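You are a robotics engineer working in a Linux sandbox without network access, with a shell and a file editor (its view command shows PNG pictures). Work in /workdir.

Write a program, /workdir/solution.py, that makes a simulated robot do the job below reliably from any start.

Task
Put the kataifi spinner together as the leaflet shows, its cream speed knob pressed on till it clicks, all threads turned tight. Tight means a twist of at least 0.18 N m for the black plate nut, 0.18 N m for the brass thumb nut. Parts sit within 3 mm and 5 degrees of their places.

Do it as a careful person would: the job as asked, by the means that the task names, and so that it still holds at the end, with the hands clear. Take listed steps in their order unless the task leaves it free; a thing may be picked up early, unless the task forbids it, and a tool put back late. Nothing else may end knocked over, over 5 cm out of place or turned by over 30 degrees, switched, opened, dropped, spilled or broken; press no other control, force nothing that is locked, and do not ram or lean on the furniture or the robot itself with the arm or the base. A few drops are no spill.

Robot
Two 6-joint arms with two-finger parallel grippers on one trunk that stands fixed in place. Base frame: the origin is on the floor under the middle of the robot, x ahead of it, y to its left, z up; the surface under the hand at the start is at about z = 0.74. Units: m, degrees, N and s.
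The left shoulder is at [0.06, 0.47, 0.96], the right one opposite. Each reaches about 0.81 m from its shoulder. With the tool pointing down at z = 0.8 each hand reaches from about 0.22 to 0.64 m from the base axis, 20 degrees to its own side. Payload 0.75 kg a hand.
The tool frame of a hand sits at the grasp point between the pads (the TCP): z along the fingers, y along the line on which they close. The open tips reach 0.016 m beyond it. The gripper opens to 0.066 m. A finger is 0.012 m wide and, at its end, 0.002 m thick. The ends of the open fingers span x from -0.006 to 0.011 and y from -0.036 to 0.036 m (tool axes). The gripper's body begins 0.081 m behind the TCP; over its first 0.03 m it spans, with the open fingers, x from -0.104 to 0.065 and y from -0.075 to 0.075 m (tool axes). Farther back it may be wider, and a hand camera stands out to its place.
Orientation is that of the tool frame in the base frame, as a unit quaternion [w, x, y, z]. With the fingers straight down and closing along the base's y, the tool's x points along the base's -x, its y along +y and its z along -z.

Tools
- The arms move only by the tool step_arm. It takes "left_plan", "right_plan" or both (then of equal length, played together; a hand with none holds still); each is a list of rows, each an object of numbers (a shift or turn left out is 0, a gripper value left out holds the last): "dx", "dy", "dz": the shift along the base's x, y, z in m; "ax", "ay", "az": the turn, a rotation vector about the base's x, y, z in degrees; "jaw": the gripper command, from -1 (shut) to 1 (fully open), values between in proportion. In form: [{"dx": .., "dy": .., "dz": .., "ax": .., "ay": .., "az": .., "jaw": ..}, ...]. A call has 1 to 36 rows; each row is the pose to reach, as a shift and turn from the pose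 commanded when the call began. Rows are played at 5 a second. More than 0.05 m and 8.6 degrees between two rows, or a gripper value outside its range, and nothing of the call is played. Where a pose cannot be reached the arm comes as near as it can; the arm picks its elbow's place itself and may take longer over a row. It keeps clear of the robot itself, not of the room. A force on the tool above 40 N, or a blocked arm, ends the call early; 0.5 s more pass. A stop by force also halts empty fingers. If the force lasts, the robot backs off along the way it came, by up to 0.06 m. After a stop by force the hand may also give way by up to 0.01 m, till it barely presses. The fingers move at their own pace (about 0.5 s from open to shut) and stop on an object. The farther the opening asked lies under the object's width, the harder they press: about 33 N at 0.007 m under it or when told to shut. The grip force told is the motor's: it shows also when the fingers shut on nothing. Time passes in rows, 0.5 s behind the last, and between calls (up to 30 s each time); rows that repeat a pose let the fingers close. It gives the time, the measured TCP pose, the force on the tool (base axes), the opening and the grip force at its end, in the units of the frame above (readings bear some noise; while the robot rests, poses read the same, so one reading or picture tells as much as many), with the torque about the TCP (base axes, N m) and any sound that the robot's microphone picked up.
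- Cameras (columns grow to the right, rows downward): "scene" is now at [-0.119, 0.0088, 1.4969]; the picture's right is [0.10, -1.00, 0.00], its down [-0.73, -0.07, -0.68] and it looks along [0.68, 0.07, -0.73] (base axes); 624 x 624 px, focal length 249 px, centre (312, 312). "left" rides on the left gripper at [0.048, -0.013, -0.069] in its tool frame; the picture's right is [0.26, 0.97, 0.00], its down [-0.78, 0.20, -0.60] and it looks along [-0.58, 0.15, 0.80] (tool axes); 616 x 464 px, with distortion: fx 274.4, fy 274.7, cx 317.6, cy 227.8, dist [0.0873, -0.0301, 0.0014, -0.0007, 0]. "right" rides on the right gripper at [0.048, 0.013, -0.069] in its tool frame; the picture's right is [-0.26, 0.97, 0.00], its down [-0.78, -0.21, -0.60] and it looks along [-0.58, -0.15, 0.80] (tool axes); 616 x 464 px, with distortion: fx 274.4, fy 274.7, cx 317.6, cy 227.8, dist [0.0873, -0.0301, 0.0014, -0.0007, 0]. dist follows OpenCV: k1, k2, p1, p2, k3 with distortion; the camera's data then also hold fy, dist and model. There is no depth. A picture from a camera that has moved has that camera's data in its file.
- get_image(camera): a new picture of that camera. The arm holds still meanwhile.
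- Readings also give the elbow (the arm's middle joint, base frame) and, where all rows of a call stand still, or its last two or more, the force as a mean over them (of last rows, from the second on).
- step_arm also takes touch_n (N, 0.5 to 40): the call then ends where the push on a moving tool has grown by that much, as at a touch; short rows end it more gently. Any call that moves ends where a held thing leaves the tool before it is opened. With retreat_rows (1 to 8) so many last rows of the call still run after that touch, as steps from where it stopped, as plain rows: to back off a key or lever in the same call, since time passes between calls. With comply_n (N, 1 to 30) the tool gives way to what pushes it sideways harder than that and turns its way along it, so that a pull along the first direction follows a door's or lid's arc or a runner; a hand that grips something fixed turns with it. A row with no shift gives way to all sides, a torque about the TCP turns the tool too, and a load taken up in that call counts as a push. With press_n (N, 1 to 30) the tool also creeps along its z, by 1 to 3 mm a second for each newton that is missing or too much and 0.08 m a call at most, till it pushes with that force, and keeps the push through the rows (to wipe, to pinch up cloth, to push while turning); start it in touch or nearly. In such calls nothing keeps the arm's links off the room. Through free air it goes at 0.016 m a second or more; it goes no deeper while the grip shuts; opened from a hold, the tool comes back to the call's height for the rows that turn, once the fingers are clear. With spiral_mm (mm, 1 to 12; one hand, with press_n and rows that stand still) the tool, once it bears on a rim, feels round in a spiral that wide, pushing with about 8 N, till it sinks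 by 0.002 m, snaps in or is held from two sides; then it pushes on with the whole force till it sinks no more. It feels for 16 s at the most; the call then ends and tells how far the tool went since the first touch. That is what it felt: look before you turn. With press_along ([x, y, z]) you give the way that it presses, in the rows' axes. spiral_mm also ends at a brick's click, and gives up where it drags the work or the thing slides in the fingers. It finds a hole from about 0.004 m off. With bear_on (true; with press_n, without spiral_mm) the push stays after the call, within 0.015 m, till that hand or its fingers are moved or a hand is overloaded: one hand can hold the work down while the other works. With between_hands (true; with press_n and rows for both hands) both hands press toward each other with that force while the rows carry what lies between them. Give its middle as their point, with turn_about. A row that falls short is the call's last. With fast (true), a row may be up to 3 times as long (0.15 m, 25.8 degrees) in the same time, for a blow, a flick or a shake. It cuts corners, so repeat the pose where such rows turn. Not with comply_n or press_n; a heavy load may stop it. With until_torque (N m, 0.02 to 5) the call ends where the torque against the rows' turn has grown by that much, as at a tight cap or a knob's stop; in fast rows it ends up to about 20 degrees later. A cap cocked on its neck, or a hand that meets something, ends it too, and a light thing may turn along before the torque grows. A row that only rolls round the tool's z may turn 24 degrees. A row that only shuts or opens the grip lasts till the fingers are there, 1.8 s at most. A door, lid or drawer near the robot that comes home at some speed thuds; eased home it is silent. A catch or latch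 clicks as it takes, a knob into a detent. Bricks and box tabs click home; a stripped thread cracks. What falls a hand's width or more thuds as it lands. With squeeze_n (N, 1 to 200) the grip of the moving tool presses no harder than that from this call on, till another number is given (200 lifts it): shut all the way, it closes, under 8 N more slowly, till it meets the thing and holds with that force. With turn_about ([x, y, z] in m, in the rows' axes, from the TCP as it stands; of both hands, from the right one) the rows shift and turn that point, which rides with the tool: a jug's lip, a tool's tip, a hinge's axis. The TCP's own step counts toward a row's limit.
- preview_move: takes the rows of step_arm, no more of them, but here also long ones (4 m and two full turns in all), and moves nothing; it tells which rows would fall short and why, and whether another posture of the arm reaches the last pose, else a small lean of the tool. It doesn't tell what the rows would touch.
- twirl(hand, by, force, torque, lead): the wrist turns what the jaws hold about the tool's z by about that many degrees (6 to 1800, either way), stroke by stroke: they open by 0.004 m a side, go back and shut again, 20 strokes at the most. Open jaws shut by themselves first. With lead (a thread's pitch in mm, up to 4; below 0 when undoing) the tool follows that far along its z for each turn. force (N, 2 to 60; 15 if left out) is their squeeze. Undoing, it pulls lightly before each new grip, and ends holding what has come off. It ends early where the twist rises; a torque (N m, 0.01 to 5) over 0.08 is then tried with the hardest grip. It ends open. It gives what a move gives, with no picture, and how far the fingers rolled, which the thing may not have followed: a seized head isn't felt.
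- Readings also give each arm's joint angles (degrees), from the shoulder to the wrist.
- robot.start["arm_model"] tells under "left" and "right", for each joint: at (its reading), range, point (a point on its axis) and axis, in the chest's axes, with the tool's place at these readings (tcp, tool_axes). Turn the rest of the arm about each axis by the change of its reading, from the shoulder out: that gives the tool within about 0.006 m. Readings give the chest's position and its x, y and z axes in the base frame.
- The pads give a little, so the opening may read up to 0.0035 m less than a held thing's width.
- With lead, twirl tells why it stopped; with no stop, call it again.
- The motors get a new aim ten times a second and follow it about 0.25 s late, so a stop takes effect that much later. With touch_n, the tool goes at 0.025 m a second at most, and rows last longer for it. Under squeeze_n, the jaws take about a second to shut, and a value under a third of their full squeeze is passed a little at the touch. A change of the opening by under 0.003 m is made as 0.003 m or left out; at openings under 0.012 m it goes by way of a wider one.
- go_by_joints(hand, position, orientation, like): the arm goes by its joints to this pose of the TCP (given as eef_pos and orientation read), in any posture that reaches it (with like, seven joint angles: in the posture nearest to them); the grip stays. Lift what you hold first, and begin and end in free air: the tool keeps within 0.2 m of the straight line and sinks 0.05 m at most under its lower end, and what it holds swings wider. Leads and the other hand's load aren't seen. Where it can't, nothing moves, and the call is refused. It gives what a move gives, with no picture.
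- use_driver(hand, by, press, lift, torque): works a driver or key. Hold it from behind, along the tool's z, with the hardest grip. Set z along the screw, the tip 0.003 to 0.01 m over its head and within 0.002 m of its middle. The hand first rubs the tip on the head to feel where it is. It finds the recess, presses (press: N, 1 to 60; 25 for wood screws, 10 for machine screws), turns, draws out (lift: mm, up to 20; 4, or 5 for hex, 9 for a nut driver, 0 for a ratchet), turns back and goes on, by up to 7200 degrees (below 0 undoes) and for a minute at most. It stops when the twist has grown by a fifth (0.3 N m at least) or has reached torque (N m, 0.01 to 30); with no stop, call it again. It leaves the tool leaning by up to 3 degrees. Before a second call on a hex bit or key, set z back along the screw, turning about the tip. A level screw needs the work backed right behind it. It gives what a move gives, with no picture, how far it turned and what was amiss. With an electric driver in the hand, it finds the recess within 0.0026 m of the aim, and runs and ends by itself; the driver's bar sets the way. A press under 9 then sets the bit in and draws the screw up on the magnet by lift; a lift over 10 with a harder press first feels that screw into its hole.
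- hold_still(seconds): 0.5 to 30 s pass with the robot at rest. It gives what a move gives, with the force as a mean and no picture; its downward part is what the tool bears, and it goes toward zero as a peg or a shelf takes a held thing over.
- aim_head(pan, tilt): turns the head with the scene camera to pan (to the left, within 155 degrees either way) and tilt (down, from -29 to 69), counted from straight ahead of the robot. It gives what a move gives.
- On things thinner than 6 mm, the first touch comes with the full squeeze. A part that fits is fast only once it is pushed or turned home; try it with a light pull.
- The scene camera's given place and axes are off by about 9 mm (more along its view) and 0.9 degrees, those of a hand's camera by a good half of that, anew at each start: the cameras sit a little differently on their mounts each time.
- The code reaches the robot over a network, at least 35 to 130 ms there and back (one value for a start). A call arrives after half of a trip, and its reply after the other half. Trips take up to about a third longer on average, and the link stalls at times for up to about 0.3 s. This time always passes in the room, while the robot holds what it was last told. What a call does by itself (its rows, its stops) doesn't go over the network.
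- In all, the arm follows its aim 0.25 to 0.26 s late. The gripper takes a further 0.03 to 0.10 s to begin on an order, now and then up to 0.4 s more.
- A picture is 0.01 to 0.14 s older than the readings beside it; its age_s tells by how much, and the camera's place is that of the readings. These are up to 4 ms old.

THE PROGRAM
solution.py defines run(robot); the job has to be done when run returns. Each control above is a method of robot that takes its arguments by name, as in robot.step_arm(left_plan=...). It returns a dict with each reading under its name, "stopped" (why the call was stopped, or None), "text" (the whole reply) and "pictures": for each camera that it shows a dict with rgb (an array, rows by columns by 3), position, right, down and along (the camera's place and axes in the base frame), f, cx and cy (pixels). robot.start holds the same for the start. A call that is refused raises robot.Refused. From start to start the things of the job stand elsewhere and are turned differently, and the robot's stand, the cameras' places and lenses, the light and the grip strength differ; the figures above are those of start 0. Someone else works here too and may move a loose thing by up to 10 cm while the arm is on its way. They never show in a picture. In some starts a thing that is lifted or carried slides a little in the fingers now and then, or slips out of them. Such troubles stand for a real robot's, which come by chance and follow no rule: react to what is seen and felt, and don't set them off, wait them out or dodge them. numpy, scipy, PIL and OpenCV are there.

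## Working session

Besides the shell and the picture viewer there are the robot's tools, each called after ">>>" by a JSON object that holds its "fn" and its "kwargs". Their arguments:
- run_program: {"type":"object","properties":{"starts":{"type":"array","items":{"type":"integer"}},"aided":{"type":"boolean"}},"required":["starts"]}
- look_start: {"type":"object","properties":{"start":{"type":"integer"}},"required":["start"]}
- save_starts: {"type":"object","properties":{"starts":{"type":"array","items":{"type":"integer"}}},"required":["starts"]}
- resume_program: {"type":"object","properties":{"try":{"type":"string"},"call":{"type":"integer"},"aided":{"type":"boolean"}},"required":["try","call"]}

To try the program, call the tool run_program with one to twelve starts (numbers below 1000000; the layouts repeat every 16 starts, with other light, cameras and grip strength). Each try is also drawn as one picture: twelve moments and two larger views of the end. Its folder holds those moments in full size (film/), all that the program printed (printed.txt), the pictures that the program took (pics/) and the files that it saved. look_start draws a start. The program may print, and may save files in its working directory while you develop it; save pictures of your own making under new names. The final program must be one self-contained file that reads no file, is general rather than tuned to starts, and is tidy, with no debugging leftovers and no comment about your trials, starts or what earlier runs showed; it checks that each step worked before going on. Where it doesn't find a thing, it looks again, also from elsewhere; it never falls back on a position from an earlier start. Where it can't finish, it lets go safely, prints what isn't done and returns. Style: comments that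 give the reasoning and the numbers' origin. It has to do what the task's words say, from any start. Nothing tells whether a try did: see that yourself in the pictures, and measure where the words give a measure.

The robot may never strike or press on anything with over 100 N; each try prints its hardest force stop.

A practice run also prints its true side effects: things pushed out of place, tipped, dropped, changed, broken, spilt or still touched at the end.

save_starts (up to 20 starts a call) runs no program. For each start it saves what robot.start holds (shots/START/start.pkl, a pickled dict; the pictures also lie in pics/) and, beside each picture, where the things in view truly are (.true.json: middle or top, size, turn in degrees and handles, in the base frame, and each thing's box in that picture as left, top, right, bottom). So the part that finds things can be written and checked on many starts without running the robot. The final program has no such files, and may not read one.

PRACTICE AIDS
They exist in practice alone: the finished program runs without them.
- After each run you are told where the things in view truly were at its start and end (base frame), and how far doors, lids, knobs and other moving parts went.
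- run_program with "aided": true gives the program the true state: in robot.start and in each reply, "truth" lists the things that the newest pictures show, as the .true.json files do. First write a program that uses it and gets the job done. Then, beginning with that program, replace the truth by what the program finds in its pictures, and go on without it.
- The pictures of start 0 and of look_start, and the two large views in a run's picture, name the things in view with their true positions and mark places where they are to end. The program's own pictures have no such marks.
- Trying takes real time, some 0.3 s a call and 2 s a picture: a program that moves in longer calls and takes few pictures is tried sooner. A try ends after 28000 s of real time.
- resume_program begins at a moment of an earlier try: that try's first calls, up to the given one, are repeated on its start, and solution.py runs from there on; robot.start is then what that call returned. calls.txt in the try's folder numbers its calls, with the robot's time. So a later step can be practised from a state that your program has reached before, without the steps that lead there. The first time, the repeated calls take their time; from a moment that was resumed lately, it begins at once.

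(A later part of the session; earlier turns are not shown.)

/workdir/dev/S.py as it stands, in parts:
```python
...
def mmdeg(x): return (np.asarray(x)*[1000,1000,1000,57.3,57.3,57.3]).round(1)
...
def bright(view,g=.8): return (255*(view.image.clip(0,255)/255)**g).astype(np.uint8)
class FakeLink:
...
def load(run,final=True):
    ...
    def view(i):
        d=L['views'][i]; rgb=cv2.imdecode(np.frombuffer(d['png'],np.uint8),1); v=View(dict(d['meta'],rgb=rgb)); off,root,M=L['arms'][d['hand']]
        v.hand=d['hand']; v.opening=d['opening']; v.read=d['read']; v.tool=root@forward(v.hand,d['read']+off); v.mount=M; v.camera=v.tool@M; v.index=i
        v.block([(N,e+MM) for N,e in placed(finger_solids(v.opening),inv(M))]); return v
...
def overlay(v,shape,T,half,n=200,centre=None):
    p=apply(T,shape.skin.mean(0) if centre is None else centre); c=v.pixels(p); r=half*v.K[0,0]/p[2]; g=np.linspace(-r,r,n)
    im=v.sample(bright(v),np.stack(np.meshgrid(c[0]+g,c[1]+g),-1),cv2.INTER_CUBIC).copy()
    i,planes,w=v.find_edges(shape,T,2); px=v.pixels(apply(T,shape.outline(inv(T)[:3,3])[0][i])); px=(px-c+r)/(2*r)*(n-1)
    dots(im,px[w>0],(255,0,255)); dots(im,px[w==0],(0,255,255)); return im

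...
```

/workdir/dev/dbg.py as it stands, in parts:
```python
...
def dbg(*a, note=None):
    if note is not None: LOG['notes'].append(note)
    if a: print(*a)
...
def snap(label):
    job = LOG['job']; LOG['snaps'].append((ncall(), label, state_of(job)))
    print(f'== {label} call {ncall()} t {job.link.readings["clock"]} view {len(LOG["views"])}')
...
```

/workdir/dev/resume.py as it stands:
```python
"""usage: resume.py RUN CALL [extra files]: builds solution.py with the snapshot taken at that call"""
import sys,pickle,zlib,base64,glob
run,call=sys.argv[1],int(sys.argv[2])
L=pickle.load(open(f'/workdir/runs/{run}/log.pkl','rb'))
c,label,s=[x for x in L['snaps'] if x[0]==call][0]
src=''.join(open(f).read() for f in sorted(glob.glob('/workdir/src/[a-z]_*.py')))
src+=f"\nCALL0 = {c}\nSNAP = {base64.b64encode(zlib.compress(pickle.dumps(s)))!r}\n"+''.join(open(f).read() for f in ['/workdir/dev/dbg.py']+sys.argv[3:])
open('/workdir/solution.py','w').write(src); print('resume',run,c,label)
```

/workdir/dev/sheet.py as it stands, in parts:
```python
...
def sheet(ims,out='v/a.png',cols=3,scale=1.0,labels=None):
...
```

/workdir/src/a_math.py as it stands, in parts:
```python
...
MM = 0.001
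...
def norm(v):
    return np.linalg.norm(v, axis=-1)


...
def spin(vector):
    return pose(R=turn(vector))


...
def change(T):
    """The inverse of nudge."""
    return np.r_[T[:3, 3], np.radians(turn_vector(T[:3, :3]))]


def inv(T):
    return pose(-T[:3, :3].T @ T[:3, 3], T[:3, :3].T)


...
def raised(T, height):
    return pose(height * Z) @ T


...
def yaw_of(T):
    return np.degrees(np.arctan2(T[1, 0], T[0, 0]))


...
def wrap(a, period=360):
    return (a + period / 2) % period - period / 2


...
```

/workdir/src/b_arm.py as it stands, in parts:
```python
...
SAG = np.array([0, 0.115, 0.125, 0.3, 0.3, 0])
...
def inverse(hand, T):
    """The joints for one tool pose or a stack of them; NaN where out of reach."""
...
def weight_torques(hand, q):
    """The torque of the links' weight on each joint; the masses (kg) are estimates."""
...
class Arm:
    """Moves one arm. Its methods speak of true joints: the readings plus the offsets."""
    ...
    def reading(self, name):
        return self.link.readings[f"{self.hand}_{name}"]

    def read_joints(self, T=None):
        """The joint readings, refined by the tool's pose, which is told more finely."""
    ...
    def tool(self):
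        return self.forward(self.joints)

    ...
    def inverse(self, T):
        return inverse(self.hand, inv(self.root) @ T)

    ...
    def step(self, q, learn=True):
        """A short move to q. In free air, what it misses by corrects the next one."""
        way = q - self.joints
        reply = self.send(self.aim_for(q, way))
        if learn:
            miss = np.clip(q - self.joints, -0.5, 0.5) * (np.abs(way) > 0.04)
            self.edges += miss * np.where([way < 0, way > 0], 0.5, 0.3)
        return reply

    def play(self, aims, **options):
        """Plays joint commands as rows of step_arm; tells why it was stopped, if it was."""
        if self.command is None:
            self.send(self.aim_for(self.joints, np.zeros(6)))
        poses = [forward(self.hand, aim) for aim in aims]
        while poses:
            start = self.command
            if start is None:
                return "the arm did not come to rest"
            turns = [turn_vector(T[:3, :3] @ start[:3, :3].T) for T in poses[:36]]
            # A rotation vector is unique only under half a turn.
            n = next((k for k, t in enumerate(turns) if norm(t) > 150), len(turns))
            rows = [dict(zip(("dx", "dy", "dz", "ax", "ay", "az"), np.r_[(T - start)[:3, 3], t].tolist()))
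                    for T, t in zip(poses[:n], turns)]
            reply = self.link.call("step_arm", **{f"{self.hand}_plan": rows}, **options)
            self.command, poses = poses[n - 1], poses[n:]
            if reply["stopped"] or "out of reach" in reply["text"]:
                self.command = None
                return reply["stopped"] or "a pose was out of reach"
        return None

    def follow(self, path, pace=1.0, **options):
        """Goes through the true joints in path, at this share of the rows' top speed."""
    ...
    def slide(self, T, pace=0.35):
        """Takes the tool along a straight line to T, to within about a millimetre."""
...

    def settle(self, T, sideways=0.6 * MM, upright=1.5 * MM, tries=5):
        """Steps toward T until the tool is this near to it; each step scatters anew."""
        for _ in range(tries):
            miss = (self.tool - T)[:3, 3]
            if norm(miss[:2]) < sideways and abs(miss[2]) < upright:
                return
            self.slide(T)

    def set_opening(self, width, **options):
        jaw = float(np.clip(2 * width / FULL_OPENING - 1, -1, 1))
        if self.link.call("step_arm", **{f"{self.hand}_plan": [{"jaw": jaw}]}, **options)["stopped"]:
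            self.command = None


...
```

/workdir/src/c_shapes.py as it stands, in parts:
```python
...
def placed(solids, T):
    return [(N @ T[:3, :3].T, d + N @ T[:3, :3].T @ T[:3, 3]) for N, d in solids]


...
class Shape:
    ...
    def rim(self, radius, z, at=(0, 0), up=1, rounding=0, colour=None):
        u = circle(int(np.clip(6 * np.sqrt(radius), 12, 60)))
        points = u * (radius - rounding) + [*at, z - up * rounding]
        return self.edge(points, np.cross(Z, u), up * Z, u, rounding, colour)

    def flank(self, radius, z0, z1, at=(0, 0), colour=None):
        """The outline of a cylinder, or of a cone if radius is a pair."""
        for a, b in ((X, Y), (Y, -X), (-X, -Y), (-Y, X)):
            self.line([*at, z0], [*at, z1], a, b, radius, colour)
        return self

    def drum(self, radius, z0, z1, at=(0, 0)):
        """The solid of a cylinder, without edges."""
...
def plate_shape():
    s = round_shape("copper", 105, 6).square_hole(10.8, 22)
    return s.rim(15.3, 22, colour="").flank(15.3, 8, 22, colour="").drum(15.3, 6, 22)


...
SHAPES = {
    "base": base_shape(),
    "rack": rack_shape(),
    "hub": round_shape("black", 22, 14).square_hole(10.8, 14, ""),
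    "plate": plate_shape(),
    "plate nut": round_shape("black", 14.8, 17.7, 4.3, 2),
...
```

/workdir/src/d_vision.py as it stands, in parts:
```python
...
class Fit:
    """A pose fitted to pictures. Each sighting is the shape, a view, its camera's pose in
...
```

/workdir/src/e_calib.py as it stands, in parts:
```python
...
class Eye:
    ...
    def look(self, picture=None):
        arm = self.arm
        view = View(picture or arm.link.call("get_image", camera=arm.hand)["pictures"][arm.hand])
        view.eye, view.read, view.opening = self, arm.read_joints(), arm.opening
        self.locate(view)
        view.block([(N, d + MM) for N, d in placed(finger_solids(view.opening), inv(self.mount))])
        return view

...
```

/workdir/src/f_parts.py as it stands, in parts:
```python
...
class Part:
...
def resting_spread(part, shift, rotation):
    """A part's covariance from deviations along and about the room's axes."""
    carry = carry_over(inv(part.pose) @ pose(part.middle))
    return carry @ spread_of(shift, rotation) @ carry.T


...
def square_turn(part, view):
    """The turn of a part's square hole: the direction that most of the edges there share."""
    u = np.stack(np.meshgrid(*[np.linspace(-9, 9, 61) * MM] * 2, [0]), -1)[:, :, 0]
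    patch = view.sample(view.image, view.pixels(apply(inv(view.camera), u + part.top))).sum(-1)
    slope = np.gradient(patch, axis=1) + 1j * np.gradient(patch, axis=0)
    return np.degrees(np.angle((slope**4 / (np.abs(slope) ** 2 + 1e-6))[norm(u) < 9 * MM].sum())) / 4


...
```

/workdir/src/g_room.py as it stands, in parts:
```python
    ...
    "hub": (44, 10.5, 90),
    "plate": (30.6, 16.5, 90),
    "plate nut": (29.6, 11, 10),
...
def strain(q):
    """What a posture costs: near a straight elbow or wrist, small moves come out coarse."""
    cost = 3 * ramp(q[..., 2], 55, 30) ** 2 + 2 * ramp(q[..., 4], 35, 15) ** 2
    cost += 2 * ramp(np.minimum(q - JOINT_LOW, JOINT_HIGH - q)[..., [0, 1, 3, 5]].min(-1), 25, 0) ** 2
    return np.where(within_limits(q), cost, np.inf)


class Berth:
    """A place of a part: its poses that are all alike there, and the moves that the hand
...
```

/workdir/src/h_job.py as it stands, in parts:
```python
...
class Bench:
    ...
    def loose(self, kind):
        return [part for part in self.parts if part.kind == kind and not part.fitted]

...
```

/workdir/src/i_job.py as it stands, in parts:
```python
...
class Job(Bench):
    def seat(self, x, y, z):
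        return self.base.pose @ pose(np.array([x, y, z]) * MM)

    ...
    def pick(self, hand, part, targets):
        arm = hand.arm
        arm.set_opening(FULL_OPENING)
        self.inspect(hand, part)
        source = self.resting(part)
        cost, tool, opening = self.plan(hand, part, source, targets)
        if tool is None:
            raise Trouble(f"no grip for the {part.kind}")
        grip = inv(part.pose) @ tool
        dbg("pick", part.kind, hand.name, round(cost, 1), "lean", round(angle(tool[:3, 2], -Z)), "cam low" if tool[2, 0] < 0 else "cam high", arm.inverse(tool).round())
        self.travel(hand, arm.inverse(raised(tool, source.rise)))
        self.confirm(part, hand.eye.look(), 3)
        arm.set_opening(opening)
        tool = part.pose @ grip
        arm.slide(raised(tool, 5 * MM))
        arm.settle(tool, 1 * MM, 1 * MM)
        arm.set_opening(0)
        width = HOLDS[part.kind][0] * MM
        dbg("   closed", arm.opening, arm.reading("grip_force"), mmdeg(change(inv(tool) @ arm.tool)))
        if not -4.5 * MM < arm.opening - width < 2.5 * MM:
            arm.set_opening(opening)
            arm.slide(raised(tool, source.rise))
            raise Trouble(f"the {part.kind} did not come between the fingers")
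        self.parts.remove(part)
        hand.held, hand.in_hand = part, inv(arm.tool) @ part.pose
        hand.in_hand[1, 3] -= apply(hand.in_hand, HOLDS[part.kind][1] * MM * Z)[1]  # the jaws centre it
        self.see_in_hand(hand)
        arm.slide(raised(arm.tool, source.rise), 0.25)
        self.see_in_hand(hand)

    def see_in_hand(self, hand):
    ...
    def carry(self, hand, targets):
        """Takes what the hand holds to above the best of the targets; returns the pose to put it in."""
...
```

>>> {"fn": "resume_program", "kwargs": {"try": "014_start0", "call": 95, "aided": true}}

```text
start 0: the program ran to its end; ended at 239 s after 69 calls; force stops 0; side effects: ks plate is still touched; ks plate does not stay where it was left; picture: runs/016_start0/film.png
truly, at the start (base frame, m): spinner base middle [0.529, 0.078, 0.815], turned -91.0 degrees; black drive hub middle [0.455, 0.285, 0.747], turned -165.0 degrees; copper hot plate middle [0.605, 0.478, 0.751], turned -58.0 degrees; spacer sleeve middle [0.371, 0.412, 0.771], turned 9.0 degrees; spacer sleeve middle [0.315, 0.268, 0.771], turned -144.0 degrees; brass nozzle middle [0.378, 0.272, 0.745], turned -7.0 degrees; brass nozzle middle [0.292, 0.445, 0.746], turned -168.0 degrees; brass nozzle middle [0.38, 0.174, 0.746], turned -171.0 degrees; brass nozzle middle [0.403, 0.348, 0.746], turned -87.0 degrees; brass nozzle middle [0.381, 0.112, 0.746], turned 23.0 degrees; brass nozzle middle [0.287, 0.08, 0.746], turned -125.0 degrees; nozzle bar middle [0.476, -0.137, 0.745], turned -4.0 degrees; white batter hopper middle [0.496, -0.22, 0.768], turned 2.0 degrees; hopper lid middle [0.49, -0.295, 0.754], turned 0.0 degrees; black plate nut middle [0.388, 0.524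, 0.749], turned -156.0 degrees; brass thumb nut middle [0.412, -0.373, 0.752], turned -113.0 degrees
truly, at the end (base frame, m): spinner base middle [0.529, 0.078, 0.815], turned -91.0 degrees; copper hot plate middle [0.53, 0.077, 0.835], turned -93.0 degrees; spacer sleeve middle [0.371, 0.412, 0.771], turned 9.0 degrees; spacer sleeve middle [0.315, 0.268, 0.771], turned -144.0 degrees; brass nozzle middle [0.378, 0.272, 0.745], turned -7.0 degrees; brass nozzle middle [0.292, 0.445, 0.746], turned -168.0 degrees; brass nozzle middle [0.403, 0.348, 0.746], turned -87.0 degrees; brass nozzle middle [0.287, 0.08, 0.746], turned -125.0 degrees; nozzle bar middle [0.476, -0.137, 0.745], turned -4.0 degrees; white batter hopper middle [0.496, -0.22, 0.768], turned 2.0 degrees; hopper lid middle [0.49, -0.295, 0.754], turned 0.0 degrees; black plate nut middle [0.388, 0.524, 0.749], turned -156.0 degrees; brass thumb nut middle [0.412, -0.373, 0.752], turned -113.0 degrees; brass thumb nut middle [0.561, -0.358, 0.752], turned 165.0 degrees; cream speed knob middle [0.323, -0.066, 0.75], turned -16.0 degrees; nozzle holder middle [0.335, 0.1, 0.759], turned -90.0 degrees
.4  0.1]
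   in hand 3 0.64 36 [ 0.1  0.3 -0.8  0.   0.7  0.1]
== picked call 109 t 170.5 view 4
   in hand 4 0.66 37 [ 0.1  0.  -0.   0.1  0.  -0. ]
   local base 4 1.0 9 [-0.1  0.2  0.3  0.   0.1 -0.1]
== above call 112 t 179.5 view 5
     top [ 0.6  0.7 48.6  0.2 -0.3  0.1] F [9.1, -8.2, -4.5] T [-0.02, -0.11, 0.04]
   in hand 5 0.71 40 [-0.   0.   0.1 -0.   0.1  0. ]
   local base 5 0.8 8 [-0.2  0.2  0.2  0.   0.1 -0.1]
     45.6 [-1.3  0.5 47.6  0.2  0.3 -0. ] F [1.9, -3.0, 3.5] T [0.11, 0.11, 0.07]
     41.6 [-0.7 -0.1 44.6 -0.   0.1 -0.1] F [-0.4, 1.1, 2.6] T [0.02, 0.15, 0.03]
     38.4 [-1.1 -0.3 42.7 -0.   0.2 -0.1] F [0.9, -0.4, 4.0] T [0.07, 0.15, 0.04]
     33.4 [-1.2 -0.8 38.3 -0.1  0.2 -0.1] F [1.0, -2.1, 3.9] T [0.09, 0.16, 0.09]
     29.4 [-1.  -0.9 33.7 -0.1  0.2 -0. ] F [2.3, -2.7, 4.2] T [0.11, 0.18, 0.07]
     23.4 [-0.5 -1.1 28.1 -0.1  0.2  0. ] F [1.9, -1.9, 3.9] T [0.09, 0.14, 0.07]
     4 [-0.5 -0.8  8.2 -0.1  0.3  0. ] F [2.3, -1.6, 2.9] T [0.1, 0.09, 0.04]
     -2 [-0.8 -0.7  1.8 -0.3  0.4 -0.2] F [-1.2, -0.6, 3.9] T [-0.03, -0.01, 0.01]
   in hand 6 0.41 23 [-0.1  0.   0.6  0.1  0.  -0. ]
[([0.529, 0.078, 0.797], -92.0, 0)] [([0.529, 0.078, 0.815], -91.0, 0)]
== placed call 130 t 194.4 view 8
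confirm plate (0.61, 62, array([ 0.1, -0.1,  0.3, -0. , -0.1,  1. ]))
confirm plate (0.74, 73, array([-0. ,  0. ,  0.2, -0.1, -0.1, -0.1]))
pick plate left 1.6 lean 15 cam low [ 2. 43. 83. -4. 39. 12.]
confirm plate (0.81, 65, array([ 0.1, -0.2,  0.7,  0.1, -0.1,  0.7]))
   closed 0.0315 33.0 [-0.1 -0.1  0.2  0.1 -0.1 -0.1]
   in hand 10 0.69 33 [-1.2  0.  -0.3 -0.  -0.1  0.1]
   in hand 11 0.69 33 [-0.  -0.   0.  -0.  -0.5  0.1]
== picked call 148 t 216.8 view 12
   in hand 12 0.79 37 [ 1.4 -0.3 -2.   0.1  0.3  0.1]
   local base 12 0.0 0 [0. 0. 0. 0. 0. 0.]
== above call 152 t 229.9 view 13
     top [ 0.   1.1 31.7  0.3  0.1  0. ] F [19.4, -16.3, -6.7] T [0.01, 0.12, -0.03]
   in hand 13 0.77 36 [ 0.1 -0.1 -0.3  0.1  0.   0.1]
   local base 13 0.0 0 [0. 0. 0. 0. 0. 0.]
     31.6 [-0.8  0.7 29.5  0.1  0.2 -0.1] F [16.8, -13.5, -6.2] T [0.1, 0.06, -0.05]
     27.6 [-0.   1.5 28.2  0.3 -0.1 -0.2] F [-12.5, 10.1, -3.5] T [-0.15, -0.05, -0.04]
     24.4 [ 0.6  0.6 25.7  0.1 -0.1  0.2] F [1.8, -1.2, -1.0] T [0.15, 0.05, -0.07]
     19.4 [ 0.5 -0.5 22.5 -0.2 -0.1  0.1] F [0.2, -0.3, 0.8] T [0.13, 0.12, 0.09]
     15.4 [ 0.3 -0.8 21.4 -0.2 -0.2 -0.3] F [4.1, -3.2, 4.9] T [0.28, 0.23, 0.18]
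stalled
== end call 164 t 238.8 view 15
cpu 3 pictures 15
```

```bash
cd /workdir/dev && cat > steps.py <<'EOF'
from S import *
def steps(run,hand,a=0,b=10**6):
    L=pickle.load(open(f'/workdir/runs/{run}/log.pkl','rb')); arm=Arm(None,hand); prev=None; out=[]
    for n,(name,kw,r) in enumerate(L['calls'],L.get('call0',0)+1):
        if hand+'_eef_pos' not in r: continue
        arm.link=FakeLink(r); q=arm.read_joints()
        if name=='go_by_joints' and kw['hand']==hand and prev is not None and a<=n<=b:
            cmd=np.array(kw['like'])[[0,1,3,4,5,6]]*arm.signs
            out.append((n,cmd,q,prev,r))
        prev=q
    return out
if __name__=='__main__':
    for n,cmd,q,prev,r in steps(sys.argv[1],sys.argv[2],int(sys.argv[3]),int(sys.argv[4])):
        print(n,'moved',(q-prev).round(2),'lead',(cmd-q+SAG*weight_torques(sys.argv[2],q)).round(2),r[sys.argv[2]+'_force'])
EOF
python steps.py 016_start0 left 110 165
```

```text
111 moved [-0.01  0.17 -0.37 -0.43 -0.42  0.12] lead [-0.41  0.61 -0.48  0.11  0.04  0.05] [-8.6, 6.4, 0.2]
113 moved [-0.07  0.33  0.96  0.08 -1.28 -0.03] lead [-0.36  0.82  0.1   0.34  0.27 -0.25] [3.0, -1.6, 3.3]
114 moved [-0.03  0.6  -1.23  0.2   1.28  0.  ] lead [-0.37  0.33  0.15  0.2  -0.65 -0.26] [-11.3, 8.6, -0.1]
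115 moved [-0.1  -0.01  0.75  0.23 -0.83 -0.4 ] lead [-0.23 -1.03  0.53 -0.33 -0.17  0.11] [13.9, -9.4, -3.4]
116 moved [ 0.01 -0.04  0.04 -0.15  0.05  0.09] lead [ 0.22 -1.18  0.55 -0.34 -0.28  0.4 ] [10.7, -9.9, -4.2]
117 moved [-0.   -0.16  0.03  0.02  0.03 -0.01] lead [ 0.22 -1.19  0.55 -0.45 -0.41  0.54] [9.1, -8.2, -4.5]
119 moved [ 0.06  0.02  0.29 -0.69 -0.83  0.52] lead [ 0.27  0.32  0.81  0.06 -0.61  0.22] [1.9, -3.0, 3.5]
120 moved [-0.01  0.22  0.22  0.33 -0.47 -0.1 ] lead [ 0.05  0.4   0.83  0.11 -0.69  0.01] [-0.4, 1.1, 2.6]
121 moved [-0.01  0.18  0.05 -0.07 -0.3   0.02] lead [ 0.11  0.47  0.96  0.17 -0.82 -0.01] [0.9, -0.4, 4.0]
122 moved [ 0.01  0.37  0.24  0.02 -0.72  0.05] lead [ 0.12  0.5   0.99  0.14 -0.77 -0.04] [1.0, -2.1, 3.9]
123 moved [ 0.    0.37  0.22  0.06 -0.57 -0.08] lead [ 0.06  0.46  0.97  0.08 -0.72  0.05] [2.3, -2.7, 4.2]
124 moved [ 0.06  0.43  0.33 -0.03 -0.76  0.  ] lead [-0.01  0.53  0.91 -0.01 -0.74  0.2 ] [1.9, -1.9, 3.9]
125 moved [-0.    1.66  0.96 -0.12 -2.68  0.1 ] lead [-0.28  0.6   0.64  0.04 -0.48  0.29] [2.3, -1.6, 2.9]
126 moved [ 0.01  0.46  0.5  -0.19 -1.2   0.43] lead [-0.27  0.7   0.3   0.36 -0.01 -0.33] [-1.2, -0.6, 3.9]
133 moved [-0.01  0.33 -0.7   0.13  0.42  0.17] lead [-0.11  0.54 -0.21  0.05 -0.23  0.41] [-18.5, 1.4, -1.2]
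136 moved [ 0.   -0.08  0.14  0.3   0.4  -0.54] lead [ 0.06  0.46 -0.13  0.02 -0.37 -0.02] [-12.0, -0.1, 0.7]
140 moved [-0.03  0.67 -0.39  0.37 -0.2  -0.13] lead [-0.35  0.59 -0.19  0.03 -0.53 -0.16] [-12.4, -0.6, 2.7]
141 moved [-0.16  0.04  0.6   0.03 -0.91 -0.22] lead [-0.19  0.72  0.2  -0.2   0.27 -0.06] [2.8, 0.7, 3.8]
142 moved [ 0.02  0.36 -0.77 -0.48  1.04  0.04] lead [ 0.35  0.51 -0.05  0.19 -0.38  0.01] [-12.5, -1.3, 2.6]
143 moved [ 0.06 -0.04  0.37  0.09 -0.62  0.03] lead [ 0.33 -0.95  0.5   0.39 -0.02 -0.14] [14.3, -1.2, -5.5]
144 moved [-0.   -0.01  0.02  0.13  0.26 -0.07] lead [ 0.13 -0.5   0.05  0.44 -0.13 -0.12] [0.7, -0.5, -3.5]
151 moved [ 0.    0.1  -0.58 -0.13  0.3  -0.05] lead [ 0.22 -0.85 -0.59 -0.3  -0.4  -0.28] [-11.0, 7.9, -7.7]
153 moved [ 0.05  0.93  0.56 -0.18 -1.69 -0.02] lead [ 0.16  0.15  0.08  0.12 -0.23 -0.39] [-1.0, 0.5, -1.2]
154 moved [-0.02  0.   -0.12  0.26  0.13 -0.24] lead [-0.04 -1.44 -0.67  0.22 -0.39 -0.3 ] [-4.8, 3.4, -9.9]
155 moved [-0.01 -0.06 -0.44 -0.12  0.3  -0.13] lead [ 0.06 -1.56 -0.38 -0.19 -0.8  -0.16] [-0.5, 0.5, -9.7]
156 moved [ 0.01  0.04 -0.09 -0.01 -0.46  0.05] lead [ 0.07 -1.76  0.47  0.14 -0.58  0.25] [16.6, -13.7, -6.2]
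157 moved [-0.    0.    0.46  0.28 -0.37 -0.06] lead [ 0.02 -1.93  0.12 -0.11 -0.22  0.24] [19.4, -16.3, -6.7]
159 moved [-0.01 -0.01  0.52 -0.2  -0.63 -0.03] lead [-0.17 -1.41 -0.11 -0.11 -0.21 -0.34] [16.8, -13.5, -6.2]
160 moved [-0.01  0.05  0.16  0.35 -0.24  0.02] lead [-0.14  0.08 -0.32  0.02 -0.54 -0.36] [-12.5, 10.1, -3.5]
161 moved [ 0.01  0.31 -0.07 -0.09 -0.37 -0.31] lead [-0.11 -0.03  0.4  -0.37 -0.61 -0.04] [1.8, -1.2, -1.0]
162 moved [-0.04  0.14  0.39 -0.19 -0.75  0.08] lead [-0.11  0.15  0.38 -0.18 -0.55  0.34] [0.2, -0.3, 0.8]
163 moved [ 0.02  0.01  0.22 -0.14 -0.32  0.43] lead [ 0.04  0.4   0.45  0.27 -0.78 -0.08] [4.1, -3.2, 4.9]
```

```bash
cd /workdir && cat > /tmp/common.py <<'EOF'
def tr(job, name):
    return [(o['centre'], o['yaw'], o.get('tilt')) for o in job.link.readings.get('truth', []) if name in o['name']]
def local(job, hand, view):
    base = job.base
    hiding = job.hiding(base) + (placed(hand.held.shape.solids, view.tool @ hand.in_hand) if hand.held else [])
    fit = Fit(base.pose, resting_spread(base, 1.0, 0.2), [(base.shape, view, view.camera, hiding)], (5, 3, 2))
    print('   local base', view.index, round(fit.share, 2), fit.count, mmdeg(change(inv(base.pose) @ fit.pose)))
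    return fit.pose
def show(hand, place, tag):
    a = hand.arm; T = a.tool @ hand.in_hand
    print('    ', tag, mmdeg(change(inv(place) @ T)), 'F', a.reading('force'), 'T', a.reading('torque'))
def nearest(job, hand, T, period):
    P = hand.arm.tool @ hand.in_hand
    return T @ spin(period * round(yaw_of(inv(T) @ P) / period) * Z)
def spiral(hand, press, mm, rows=2):
    r = hand.arm.link.call('step_arm', **{hand.name + '_plan': [{}] * rows}, press_n=press, spiral_mm=mm, press_along=[0, 0, -1]); hand.arm.command = None
EOF
cat > /tmp/x.py <<'EOF'
def dev_run(robot):
    job = Job(robot); hand = job.hands[0]; arm = hand.arm
    place = nearest(job, hand, job.seat(0, 0, 64), 90); show(hand, place, 'start')
    spiral(hand, 8, 2); show(hand, place, 'spiral'); job.see_in_hand(hand); show(hand, place, 'seen')
    print(job.link.readings['text'][-600:])
EOF
python dev/resume.py 016_start0 164 /tmp/common.py /tmp/x.py; cat runs/016_start0/calls.txt | sed -n '1,2p;$p'
```

```text
resume 016_start0 164 end
1 1.2 s step_arm
2 1.3 s get_image
164 238.9 s get_image
```

>>> {"fn": "resume_program", "kwargs": {"try": "016_start0", "call": 164}}

```text
start 0: the program ran to its end; ended at 242 s after 2 calls; force stops 0; side effects: ks plate is still touched; picture: runs/017_start0/film.png
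truly, at the start (base frame, m): spinner base middle [0.529, 0.078, 0.815], turned -91.0 degrees; black drive hub middle [0.455, 0.285, 0.747], turned -165.0 degrees; copper hot plate middle [0.605, 0.478, 0.751], turned -58.0 degrees; spacer sleeve middle [0.371, 0.412, 0.771], turned 9.0 degrees; spacer sleeve middle [0.315, 0.268, 0.771], turned -144.0 degrees; brass nozzle middle [0.378, 0.272, 0.745], turned -7.0 degrees; brass nozzle middle [0.292, 0.445, 0.746], turned -168.0 degrees; brass nozzle middle [0.38, 0.174, 0.746], turned -171.0 degrees; brass nozzle middle [0.403, 0.348, 0.746], turned -87.0 degrees; brass nozzle middle [0.381, 0.112, 0.746], turned 23.0 degrees; brass nozzle middle [0.287, 0.08, 0.746], turned -125.0 degrees; nozzle bar middle [0.476, -0.137, 0.745], turned -4.0 degrees; white batter hopper middle [0.496, -0.22, 0.768], turned 2.0 degrees; hopper lid middle [0.49, -0.295, 0.754], turned 0.0 degrees; black plate nut middle [0.388, 0.524, 0.749], turned -156.0 degrees; brass thumb nut middle [0.412, -0.373, 0.752], turned -113.0 degrees
truly, at the end (base frame, m): spinner base middle [0.529, 0.078, 0.815], turned -91.0 degrees; copper hot plate middle [0.53, 0.077, 0.825], turned -95.0 degrees; spacer sleeve middle [0.371, 0.412, 0.771], turned 9.0 degrees; spacer sleeve middle [0.315, 0.268, 0.771], turned -144.0 degrees; brass nozzle middle [0.378, 0.272, 0.745], turned -7.0 degrees; brass nozzle middle [0.292, 0.445, 0.746], turned -168.0 degrees; brass nozzle middle [0.403, 0.348, 0.746], turned -87.0 degrees; brass nozzle middle [0.287, 0.08, 0.746], turned -125.0 degrees; nozzle bar middle [0.476, -0.137, 0.745], turned -4.0 degrees; white batter hopper middle [0.496, -0.22, 0.768], turned 2.0 degrees; hopper lid middle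 [0.49, -0.295, 0.754], turned 0.0 degrees; black plate nut middle [0.388, 0.524, 0.749], turned -156.0 degrees; brass thumb nut middle [0.412, -0.373, 0.752], turned -113.0 degrees; brass thumb nut middle [0.561, -0.358, 0.752], turned 165.0 degrees; cream speed knob middle [0.323, -0.066, 0.75], turned -16.0 degrees; nozzle holder middle [0.335, 0.1, 0.759], turned -90.0 degrees
     start [ 0.6 -1.1 21.2 -0.3 -0.3 -0.3] F [5.2, -3.9, 3.8] T [0.27, 0.25, 0.12]
   >> 165 241.9 step_arm the left tool went since the first touch: [-0.0005, 0.0005, -0.0091] | stopped in row 2 (left hand): it sank and bears again, or is held from two sides; the commanded pose is now the measured one
     spiral [ 0.2 -0.5 12.3 -0.5 -0.5 -0.2] F [0.8, -0.4, 1.5] T [0.02, -0.2, 0.05]
   in hand 0 0.45 21 [-1.2  0.2  1.1  0.   2.1  0.1]
     seen [ 1.  -1.  11.6  0.8  1.1 -0.3] F [0.8, -0.4, 1.5] T [0.02, -0.2, 0.05]
orce: [-0.27, -0.01, 0.0]
right_torque: [-0.02, -0.03, 0.0]
right_opening: 0.066
right_grip_force: 0.1
right_joint angles: [-14.7, -24.5, 0.0, 115.7, -0.7, 81.9, 2.0]
right_elbow: [-0.008, -0.4522, 1.2583]
left joints allow a turn about the tool's z of: [170.0, -170.0]
the left tool went since the first touch: [-0.0005, 0.0005, -0.0091]
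chest position: [-0.0001, -0.0, 0.96]
chest axes: [[1.0, 0.0, 0.0002], [0.0, 1.0, 0.0], [-0.0002, 0.0, 1.0]]
head pan, tilt: [5.7, 47.0]
stopped in row 2 (left hand): it sank and bears again, or is held from two sides; the commanded pose is now the measured one
== end call 166 t 241.9 view 1
cpu 1 pictures 1
```

```bash
cd /workdir/dev && OMP_NUM_THREADS=1 python -c "
from S import *
L=load('016_start0'); ims=[]
for n in L['notes']:
    if n[1]=='plate' and n[0] in (10,13):
        v=L['view'](n[0]); T=inv(v.mount)@n[3]; ims.append(overlay(v,SHAPES['plate'],T,.025,300,np.array([0,0,.02])))
        print(n[0],yaw_of(v.tool@n[3]))
s=[x for x in L['snaps'] if x[1]=='picked'][1][2]
v=L['view'](8); p=Part('plate',L['view'](10).tool@[n for n in L['notes'] if n[0]==10][0][2]); print(yaw_of(p.pose),square_turn(p,v),yaw_of(L['base']))
ims.append(overlay(v,p.shape,inv(v.camera)@p.pose,.025,300,np.array([0,0,.02])))
ims.append(cv2.resize(bright(L['view'](13)),(400,300)))
sheet(ims,'v/a.png',4)
"
```

```text
10 33.05081819320323
13 -1.6553718734533218
33.10876215171292 32.47676 -91.52358137817492
```

View /workdir/dev/v/a.png

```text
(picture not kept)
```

```bash
cd /workdir && python - <<'EOF'
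p='/workdir/src/c_shapes.py'; s=open(p).read()
s=s.replace('''s.rim(15.3, 22, colour="").flank(15.3, 8, 22, colour="").drum(15.3, 6, 22)''','''s.rim(16.3, 22, rounding=2, colour="").flank(16.3, 8, 20, colour="").drum(16.3, 6, 22)''')
open(p,'w').write(s)
p='/workdir/src/g_room.py'; s=open(p).read()
s=s.replace('"plate": (30.6,','"plate": (32.6,')
open(p,'w').write(s)
p='/workdir/src/b_arm.py'; s=open(p).read()
s=s.replace("self.edges += miss * np.where([way < 0, way > 0], 0.5, 0.3)","self.edges += miss * np.where([way < 0, way > 0], 0.55, 0.15)")
a=s.index("    def settle("); b=s.index("    def set_opening")
s=s[:a]+'''    def descend(self, T, sideways=1.2 * MM, tries=3):
        """Comes down on T in short steps, each of which corrects the next. The joints' friction
        is the same only while they keep their direction, so after a miss it starts anew."""
        for attempt in range(tries):
            if attempt or (self.tool - T)[2, 3] > 0.018 or (self.tool - T)[2, 3] < 0.008:
                self.slide(raised(T, 0.014))
            for height in (9 * MM, 6 * MM, 3 * MM, 0):
                if (self.tool - T)[2, 3] > height + 1 * MM:
                    self.slide(raised(T, height))
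                    dbg("        down", height, ((self.tool - T)[:3, 3] / MM).round(1))
            if norm((self.tool - T)[:2, 3]) < sideways:
                return

    def press(self, force, rows=2, **options):
        """Creeps straight down until it pushes with this force."""
        self.command = None
        plan = {f"{self.hand}_plan": [{}] * rows}
        return self.link.call("step_arm", **plan, press_n=force, press_along=[0, 0, -1], **options)

'''+s[b:]
open(p,'w').write(s)
p='/workdir/src/i_job.py'; s=open(p).read()
s=s.replace('''        arm.slide(raised(tool, 5 * MM))
        arm.settle(tool, 1 * MM, 1 * MM)
''','''        arm.descend(tool, 2 * MM)
''')
open(p,'w').write(s)
EOF
cat >> /tmp/common.py <<'EOF'
def letgo(job, hand, place, opening, rise):
    part = hand.held; hand.arm.set_opening(opening)
    part.pose, part.fitted, hand.held = place, True, None; job.parts.append(part)
    hand.arm.slide(raised(hand.arm.tool, rise))
EOF
cat > /tmp/x.py <<'EOF'
def dev_run(robot):
    job = Job(robot); hand = job.hands[0]; arm = hand.arm
    place = nearest(job, hand, job.seat(0, 0, 64), 90); show(hand, place, 'start')
    arm.press(6, 8, comply_n=2); show(hand, place, 'comply'); job.see_in_hand(hand); show(hand, place, 'seen')
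    letgo(job, hand, place, .041, .04); hand.eye.look(); print(tr(job, 'plate')); snap('placed')
    part = job.loose('plate nut')[0]
    targets = [Berth('plate nut', job.seat(0, 0, 86), 26 * MM, 60)]
    job.pick(hand, part, targets)
    berth, place, opening = job.carry(hand, targets); job.see_in_hand(hand)
    arm.descend(raised(place, 14 * MM) @ inv(hand.in_hand)); show(hand, place, 'top'); snap('top')
    arm.press(4, 6); show(hand, place, 'pressed'); job.see_in_hand(hand); show(hand, place, 'seen'); print(tr(job, 'plate nut'))
    print([o for o in job.link.readings['truth'] if 'plate nut' in o['name']])
EOF
python dev/resume.py 017_start0 166 /tmp/common.py /tmp/x.py
```

```text
resume 017_start0 166 end
```

>>> {"fn": "resume_program", "kwargs": {"try": "017_start0", "call": 166, "aided": true}}

```text
start 0: the program ran to its end; ended at 293 s after 39 calls; force stops 0; side effects: ks plate nut is still touched; picture: runs/018_start0/film.png
truly, at the start (base frame, m): spinner base middle [0.529, 0.078, 0.815], turned -91.0 degrees; black drive hub middle [0.455, 0.285, 0.747], turned -165.0 degrees; copper hot plate middle [0.605, 0.478, 0.751], turned -58.0 degrees; spacer sleeve middle [0.371, 0.412, 0.771], turned 9.0 degrees; spacer sleeve middle [0.315, 0.268, 0.771], turned -144.0 degrees; brass nozzle middle [0.378, 0.272, 0.745], turned -7.0 degrees; brass nozzle middle [0.292, 0.445, 0.746], turned -168.0 degrees; brass nozzle middle [0.38, 0.174, 0.746], turned -171.0 degrees; brass nozzle middle [0.403, 0.348, 0.746], turned -87.0 degrees; brass nozzle middle [0.381, 0.112, 0.746], turned 23.0 degrees; brass nozzle middle [0.287, 0.08, 0.746], turned -125.0 degrees; nozzle bar middle [0.476, -0.137, 0.745], turned -4.0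 degrees; white batter hopper middle [0.496, -0.22, 0.768], turned 2.0 degrees; hopper lid middle [0.49, -0.295, 0.754], turned 0.0 degrees; black plate nut middle [0.388, 0.524, 0.749], turned -156.0 degrees; brass thumb nut middle [0.412, -0.373, 0.752], turned -113.0 degrees
truly, at the end (base frame, m): spinner base middle [0.529, 0.078, 0.815], turned -91.0 degrees; copper hot plate middle [0.53, 0.077, 0.815], turned -92.0 degrees; spacer sleeve middle [0.371, 0.412, 0.771], turned 9.0 degrees; spacer sleeve middle [0.315, 0.268, 0.771], turned -144.0 degrees; brass nozzle middle [0.378, 0.272, 0.745], turned -7.0 degrees; brass nozzle middle [0.292, 0.445, 0.746], turned -168.0 degrees; brass nozzle middle [0.403, 0.348, 0.746], turned -87.0 degrees; brass nozzle middle [0.287, 0.08, 0.746], turned -125.0 degrees; nozzle bar middle [0.476, -0.137, 0.745], turned -4.0 degrees; white batter hopper middle [0.496, -0.22, 0.768], turned 2.0 degrees; hopper lid middle [0.49, -0.295, 0.754], turned 0.0 degrees; black plate nut middle [0.529, 0.078, 0.842], turned -78.0 degrees; brass thumb nut middle [0.412, -0.373, 0.752], turned -113.0 degrees; brass thumb nut middle [0.561, -0.358, 0.752], turned 165.0 degrees; cream speed knob middle [0.323, -0.066, 0.75], turned -16.0 degrees; nozzle holder middle [0.335, 0.1, 0.759], turned -90.0 degrees
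     start [ 1.1 -1.1 11.4  0.8  1.1 -0.3] F [1.7, -0.6, 0.9] T [0.02, -0.21, 0.09]
     comply [ 1.1 -1.1 11.1  0.8  1.1 -0.3] F [4.4, -3.4, 5.4] T [0.21, 0.07, 0.09]
   in hand 0 0.46 19 [-0.4  0.1  0.8  0.   1.   0.1]
     seen [ 1.4 -1.2 10.5  1.4  1.8 -0.5] F [4.4, -3.4, 5.4] T [0.21, 0.07, 0.09]
[([0.53, 0.077, 0.815], -92.0, 0), ([0.388, 0.524, 0.749], -156.0, 0)]
== placed call 172 t 248.3 view 2
confirm plate nut (0.79, 23, array([ 1. , -0.3, -0.7,  0. ,  0. , -0. ]))
pick plate nut left 1.4 lean 20 cam low [ 21.  26. 121. -28.  43. 134.]
confirm plate nut (0.86, 18, array([-0.1, -0.3,  0.2,  0. ,  0. , -0. ]))
        down 0.009000000000000001 [ 2.7  1.7 12.6]
        down 0.006 [1.6 1.2 7.7]
        down 0.003 [0.1 0.2 3.3]
        down 0 [ 0.1  0.1 -0. ]
   closed 0.0285 33.7 [-0.1  1.3  0.6 -0.3 -0.1 -0.3]
   in hand 4 0.91 10 [-0.4  0.  -0.6  0.   0.  -0. ]
   in hand 5 0.91 10 [-0.1  0.   0.  -0.   0.3  0. ]
   in hand 6 0.91 10 [ 0.3 -0.1 -0.5  0.  -0.4 -0. ]
        down 0.009000000000000001 [-0.  -1.6 12.4]
        down 0.006 [ 0.3 -0.5  6.3]
        down 0.003 [0.3 0.5 3.6]
        down 0 [-0.4 -1.9  0.3]
        down 0.009000000000000001 [ 1.  -0.5 11.5]
        down 0.006 [ 0.2 -0.5  6.2]
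        down 0.003 [-0.4 -0.   3.7]
        down 0 [-0.4 -0.  -0.1]
     top [-0.1  0.4 13.9  0.1 -0.  -0.2] F [-1.8, 2.0, 3.2] T [0.06, 0.09, 0.03]
== top call 203 t 290.6 view 7
     pressed [-0.  -0.5  7.3 -0.   0.  -0.2] F [-1.2, -0.1, 8.6] T [0.12, 0.3, 0.0]
   in hand 7 0.55 6 [ 0.1 -0.   0.3  0.  -0.2 -0. ]
     seen [-0.1 -0.5  7.  -0.3  0.  -0.2] F [-1.2, -0.1, 8.6] T [0.12, 0.3, 0.0]
[([0.529, 0.078, 0.842], -78.0, 0)]
[{'name': 'black plate nut', 'centre': [0.529, 0.078, 0.842], 'size': [0.03, 0.03, 0.018], 'yaw': -78.0, 'tilt': 0, 'foot_top_z': [0.833, 0.851]}]
== end call 205 t 292.4 view 8
cpu 1 pictures 8
```

```bash
cd /workdir && cat >> /tmp/common.py <<'EOF'
def arc(arm, axis, tool, degrees):
    n = int(abs(degrees) / 7) + 1
    return arm.inverse(np.array([axis @ spin(degrees * k / n * Z) @ inv(axis) @ tool for k in range(1, n + 1)]))
def trn(job, hand, name):
    hand.eye.look()
    return [(o['centre'], o['yaw'], o.get('tilt'), o['foot_top_z'][0]) for o in job.link.readings.get('truth', []) if name in o['name']]
EOF
cat > /tmp/x.py <<'EOF'
def dev_run(robot):
    job = Job(robot); hand = job.hands[0]; arm = hand.arm
    axis = job.seat(0, 0, 86); P = arm.tool @ hand.in_hand
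    grip = hand.in_hand
    def ideal(yaw, h): return raised(axis, h) @ spin(yaw * Z) @ inv(grip)
    y0 = yaw_of(inv(axis) @ P)
    ok = [a for a in range(-180, 181, 5) if strain(arm.inverse(ideal(y0 + a, 0))) < 2.5]; print(ok)
    lo = hi = 0
    while lo - 5 in ok: lo -= 5
    while hi + 5 in ok: hi += 5
    a = 0
    for k in range(8):
        h = (inv(axis) @ arm.tool @ grip)[2, 3]
        path = arc(arm, axis, ideal(y0 + a, h), lo - a)
        stopped = arm.follow(path, press_n=3, press_along=[0, 0, -1], until_torque=0.3); arm.command = None
        show(hand, axis, f'stroke {k} {lo - a} {stopped}'); print(trn(job, hand, 'plate nut'))
        if stopped: break
        h = (inv(axis) @ arm.tool @ grip)[2, 3]
        arm.set_opening(0.04)
        arm.follow(arc(arm, axis, ideal(y0 + lo, h + 0.004), hi - lo)); a = hi
        arm.slide(ideal(y0 + a, h)); arm.slide(ideal(y0 + a, h)); show(hand, axis, 'back')
        arm.set_opening(0)
    snap('turned')
EOF
python dev/resume.py 018_start0 205 /tmp/common.py /tmp/x.py
```

```text
resume 018_start0 205 end
```

>>> {"fn": "resume_program", "kwargs": {"try": "018_start0", "call": 205, "aided": true}}

```text
start 0: the program ran to its end; ended at 409 s after 65 calls; force stops 0; side effects: ks plate is still touched; picture: runs/019_start0/film.png
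truly, at the start (base frame, m): spinner base middle [0.529, 0.078, 0.815], turned -91.0 degrees; black drive hub middle [0.455, 0.285, 0.747], turned -165.0 degrees; copper hot plate middle [0.605, 0.478, 0.751], turned -58.0 degrees; spacer sleeve middle [0.371, 0.412, 0.771], turned 9.0 degrees; spacer sleeve middle [0.315, 0.268, 0.771], turned -144.0 degrees; brass nozzle middle [0.378, 0.272, 0.745], turned -7.0 degrees; brass nozzle middle [0.292, 0.445, 0.746], turned -168.0 degrees; brass nozzle middle [0.38, 0.174, 0.746], turned -171.0 degrees; brass nozzle middle [0.403, 0.348, 0.746], turned -87.0 degrees; brass nozzle middle [0.381, 0.112, 0.746], turned 23.0 degrees; brass nozzle middle [0.287, 0.08, 0.746], turned -125.0 degrees; nozzle bar middle [0.476, -0.137, 0.745], turned -4.0 degrees; white batter hopper middle [0.496, -0.22, 0.768], turned 2.0 degrees; hopper lid middle [0.49, -0.295, 0.754], turned 0.0 degrees; black plate nut middle [0.388, 0.524, 0.749], turned -156.0 degrees; brass thumb nut middle [0.412, -0.373, 0.752], turned -113.0 degrees
truly, at the end (base frame, m): spinner base middle [0.529, 0.078, 0.815], turned -91.0 degrees; copper hot plate middle [0.529, 0.078, 0.815], turned -97.0 degrees; spacer sleeve middle [0.371, 0.412, 0.771], turned 9.0 degrees; spacer sleeve middle [0.315, 0.268, 0.771], turned -144.0 degrees; brass nozzle middle [0.378, 0.272, 0.745], turned -7.0 degrees; brass nozzle middle [0.292, 0.445, 0.746], turned -168.0 degrees; brass nozzle middle [0.403, 0.348, 0.746], turned -87.0 degrees; brass nozzle middle [0.287, 0.08, 0.746], turned -125.0 degrees; nozzle bar middle [0.476, -0.137, 0.745], turned -4.0 degrees; white batter hopper middle [0.496, -0.22, 0.768], turned 2.0 degrees; hopper lid middle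 [0.49, -0.295, 0.754], turned 0.0 degrees; black plate nut middle [0.529, 0.078, 0.839], turned -2.0 degrees; brass thumb nut middle [0.412, -0.373, 0.752], turned -113.0 degrees; brass thumb nut middle [0.561, -0.358, 0.752], turned 165.0 degrees; cream speed knob middle [0.323, -0.066, 0.75], turned -16.0 degrees; nozzle holder middle [0.335, 0.1, 0.759], turned -90.0 degrees
[-95, -90, -85, -80, -75, -70, -65, -60, -55, -50, -45, -40, -35, -30, -25, -20, -15, -10, -5, 0, 5, 10, 15, 20, 25, 30, 35]
     stroke 0 -95 None [ 1.7 -0.3  6.2 -0.1 -0.4 75.1] F [-20.2, 12.2, 5.5] T [-0.14, -0.1, 0.17]
[([0.529, 0.078, 0.842], -178.0, 0, 0.833)]
     back [   0.1    0.8   11.2    0.4    0.2 -155.1] F [17.4, -18.6, -1.9] T [0.03, 0.09, -0.03]
     stroke 1 -130 None [ 1.8 -0.  10.1  0.1 -0.8 75.2] F [-16.7, 10.7, 6.2] T [0.03, 0.07, 0.16]
[([0.529, 0.078, 0.842], 57.0, 0, 0.833)]
     back [   0.6    0.2   11.5    0.3    0.2 -155.3] F [18.1, -18.6, -3.1] T [-0.03, 0.1, -0.08]
     stroke 2 -130 None [ 0.3  0.3 10.6 -0.  -0.6 75.2] F [-18.7, 10.8, 5.7] T [0.1, -0.16, 0.19]
[([0.529, 0.078, 0.841], -72.0, 0, 0.832)]
     back [  -1.1    0.1    9.1   -0.1    0.1 -155.1] F [-15.4, 17.1, -1.1] T [-0.13, 0.01, 0.04]
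     stroke 3 -130 None [ 0.6  0.2  8.3  0.  -0.5 74.8] F [-17.7, 12.0, 6.3] T [-0.14, -0.07, 0.16]
[([0.529, 0.078, 0.841], 152.0, 0, 0.832)]
     back [  -1.     0.1    4.8   -0.1   -0.1 -155.2] F [15.0, -15.1, -2.4] T [-0.02, 0.12, -0.09]
     stroke 4 -130 None [ 1.3 -0.2  3.9 -0.1 -0.7 75. ] F [-17.5, 11.1, 5.7] T [0.2, -0.09, 0.18]
[([0.529, 0.078, 0.84], 27.0, 0, 0.831)]
     back [  -0.4   -0.     3.4   -0.1    0.  -155.1] F [-4.0, 4.8, 1.8] T [-0.01, 0.08, -0.09]
     stroke 5 -130 None [ 0.9 -0.   2.3  0.1 -0.2 75. ] F [-17.0, 11.0, 5.8] T [0.02, -0.17, 0.11]
[([0.529, 0.078, 0.84], -99.0, 0, 0.831)]
     back [  -1.8   -0.3   -0.7   -0.6   -0.3 -155. ] F [-5.9, 7.3, 2.2] T [-0.03, 0.14, 0.12]
     stroke 6 -130 None [ 1.8 -0.6 -0.5 -0.1 -0.5 75. ] F [-17.0, 10.4, 6.8] T [0.11, 0.23, 0.21]
[([0.529, 0.078, 0.839], 121.0, 0, 0.83)]
     back [   1.4    0.7    0.4    0.4    0.2 -155.2] F [12.2, -13.2, -1.5] T [0.05, 0.14, -0.06]
     stroke 7 -130 None [ 1.8 -0.3 -0.4 -0.  -0.6 75.2] F [-16.4, 9.3, 6.3] T [0.11, 0.17, 0.2]
[([0.529, 0.078, 0.839], -1.0, 0, 0.83)]
     back [  -0.7   -1.    -1.9   -0.6   -0.4 -155.1] F [-14.3, 16.3, -0.2] T [-0.08, 0.02, -0.13]
== turned call 270 t 408.9 view 8
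== end call 270 t 408.9 view 8
cpu 1 pictures 8
```

```bash
cd /workdir && cat > /tmp/x.py <<'EOF'
def dev_run(robot):
    job = Job(robot); hand = job.hands[0]; arm = hand.arm
    axis = job.seat(0, 0, 86); P = arm.tool @ hand.in_hand
    grip = hand.in_hand
    def ideal(yaw, h): return raised(axis, h) @ spin(yaw * Z) @ inv(grip)
    y0 = yaw_of(inv(axis) @ P); lo, hi = -130, 0
    h = 0.004; stops = 0
    arm.set_opening(0.04)
    for k in range(13):
        arm.slide(ideal(y0, h)); show(hand, axis, 'back')
        arm.set_opening(0); o = arm.opening
        stopped = arm.follow(arc(arm, axis, ideal(y0, h), lo), until_torque=0.3 if stops < 2 else 3)
        show(hand, axis, f'stroke {k} {o} {stopped}'); print(trn(job, hand, 'plate nut'))
        stops += bool(stopped)
        if stopped: snap('stopped')
        if stops > 1 and not stopped: break
        a = wrap(yaw_of(inv(axis) @ arm.tool @ grip) - y0)
        h = max(h - 0.00125 * 130 / 360, 0.001)
        arm.set_opening(0.04)
        arm.follow(arc(arm, axis, ideal(y0 + a, h + 0.003), -a))
    snap('turned')
EOF
python dev/resume.py 019_start0 270 /tmp/common.py /tmp/x.py
```

```text
resume 019_start0 270 turned
```

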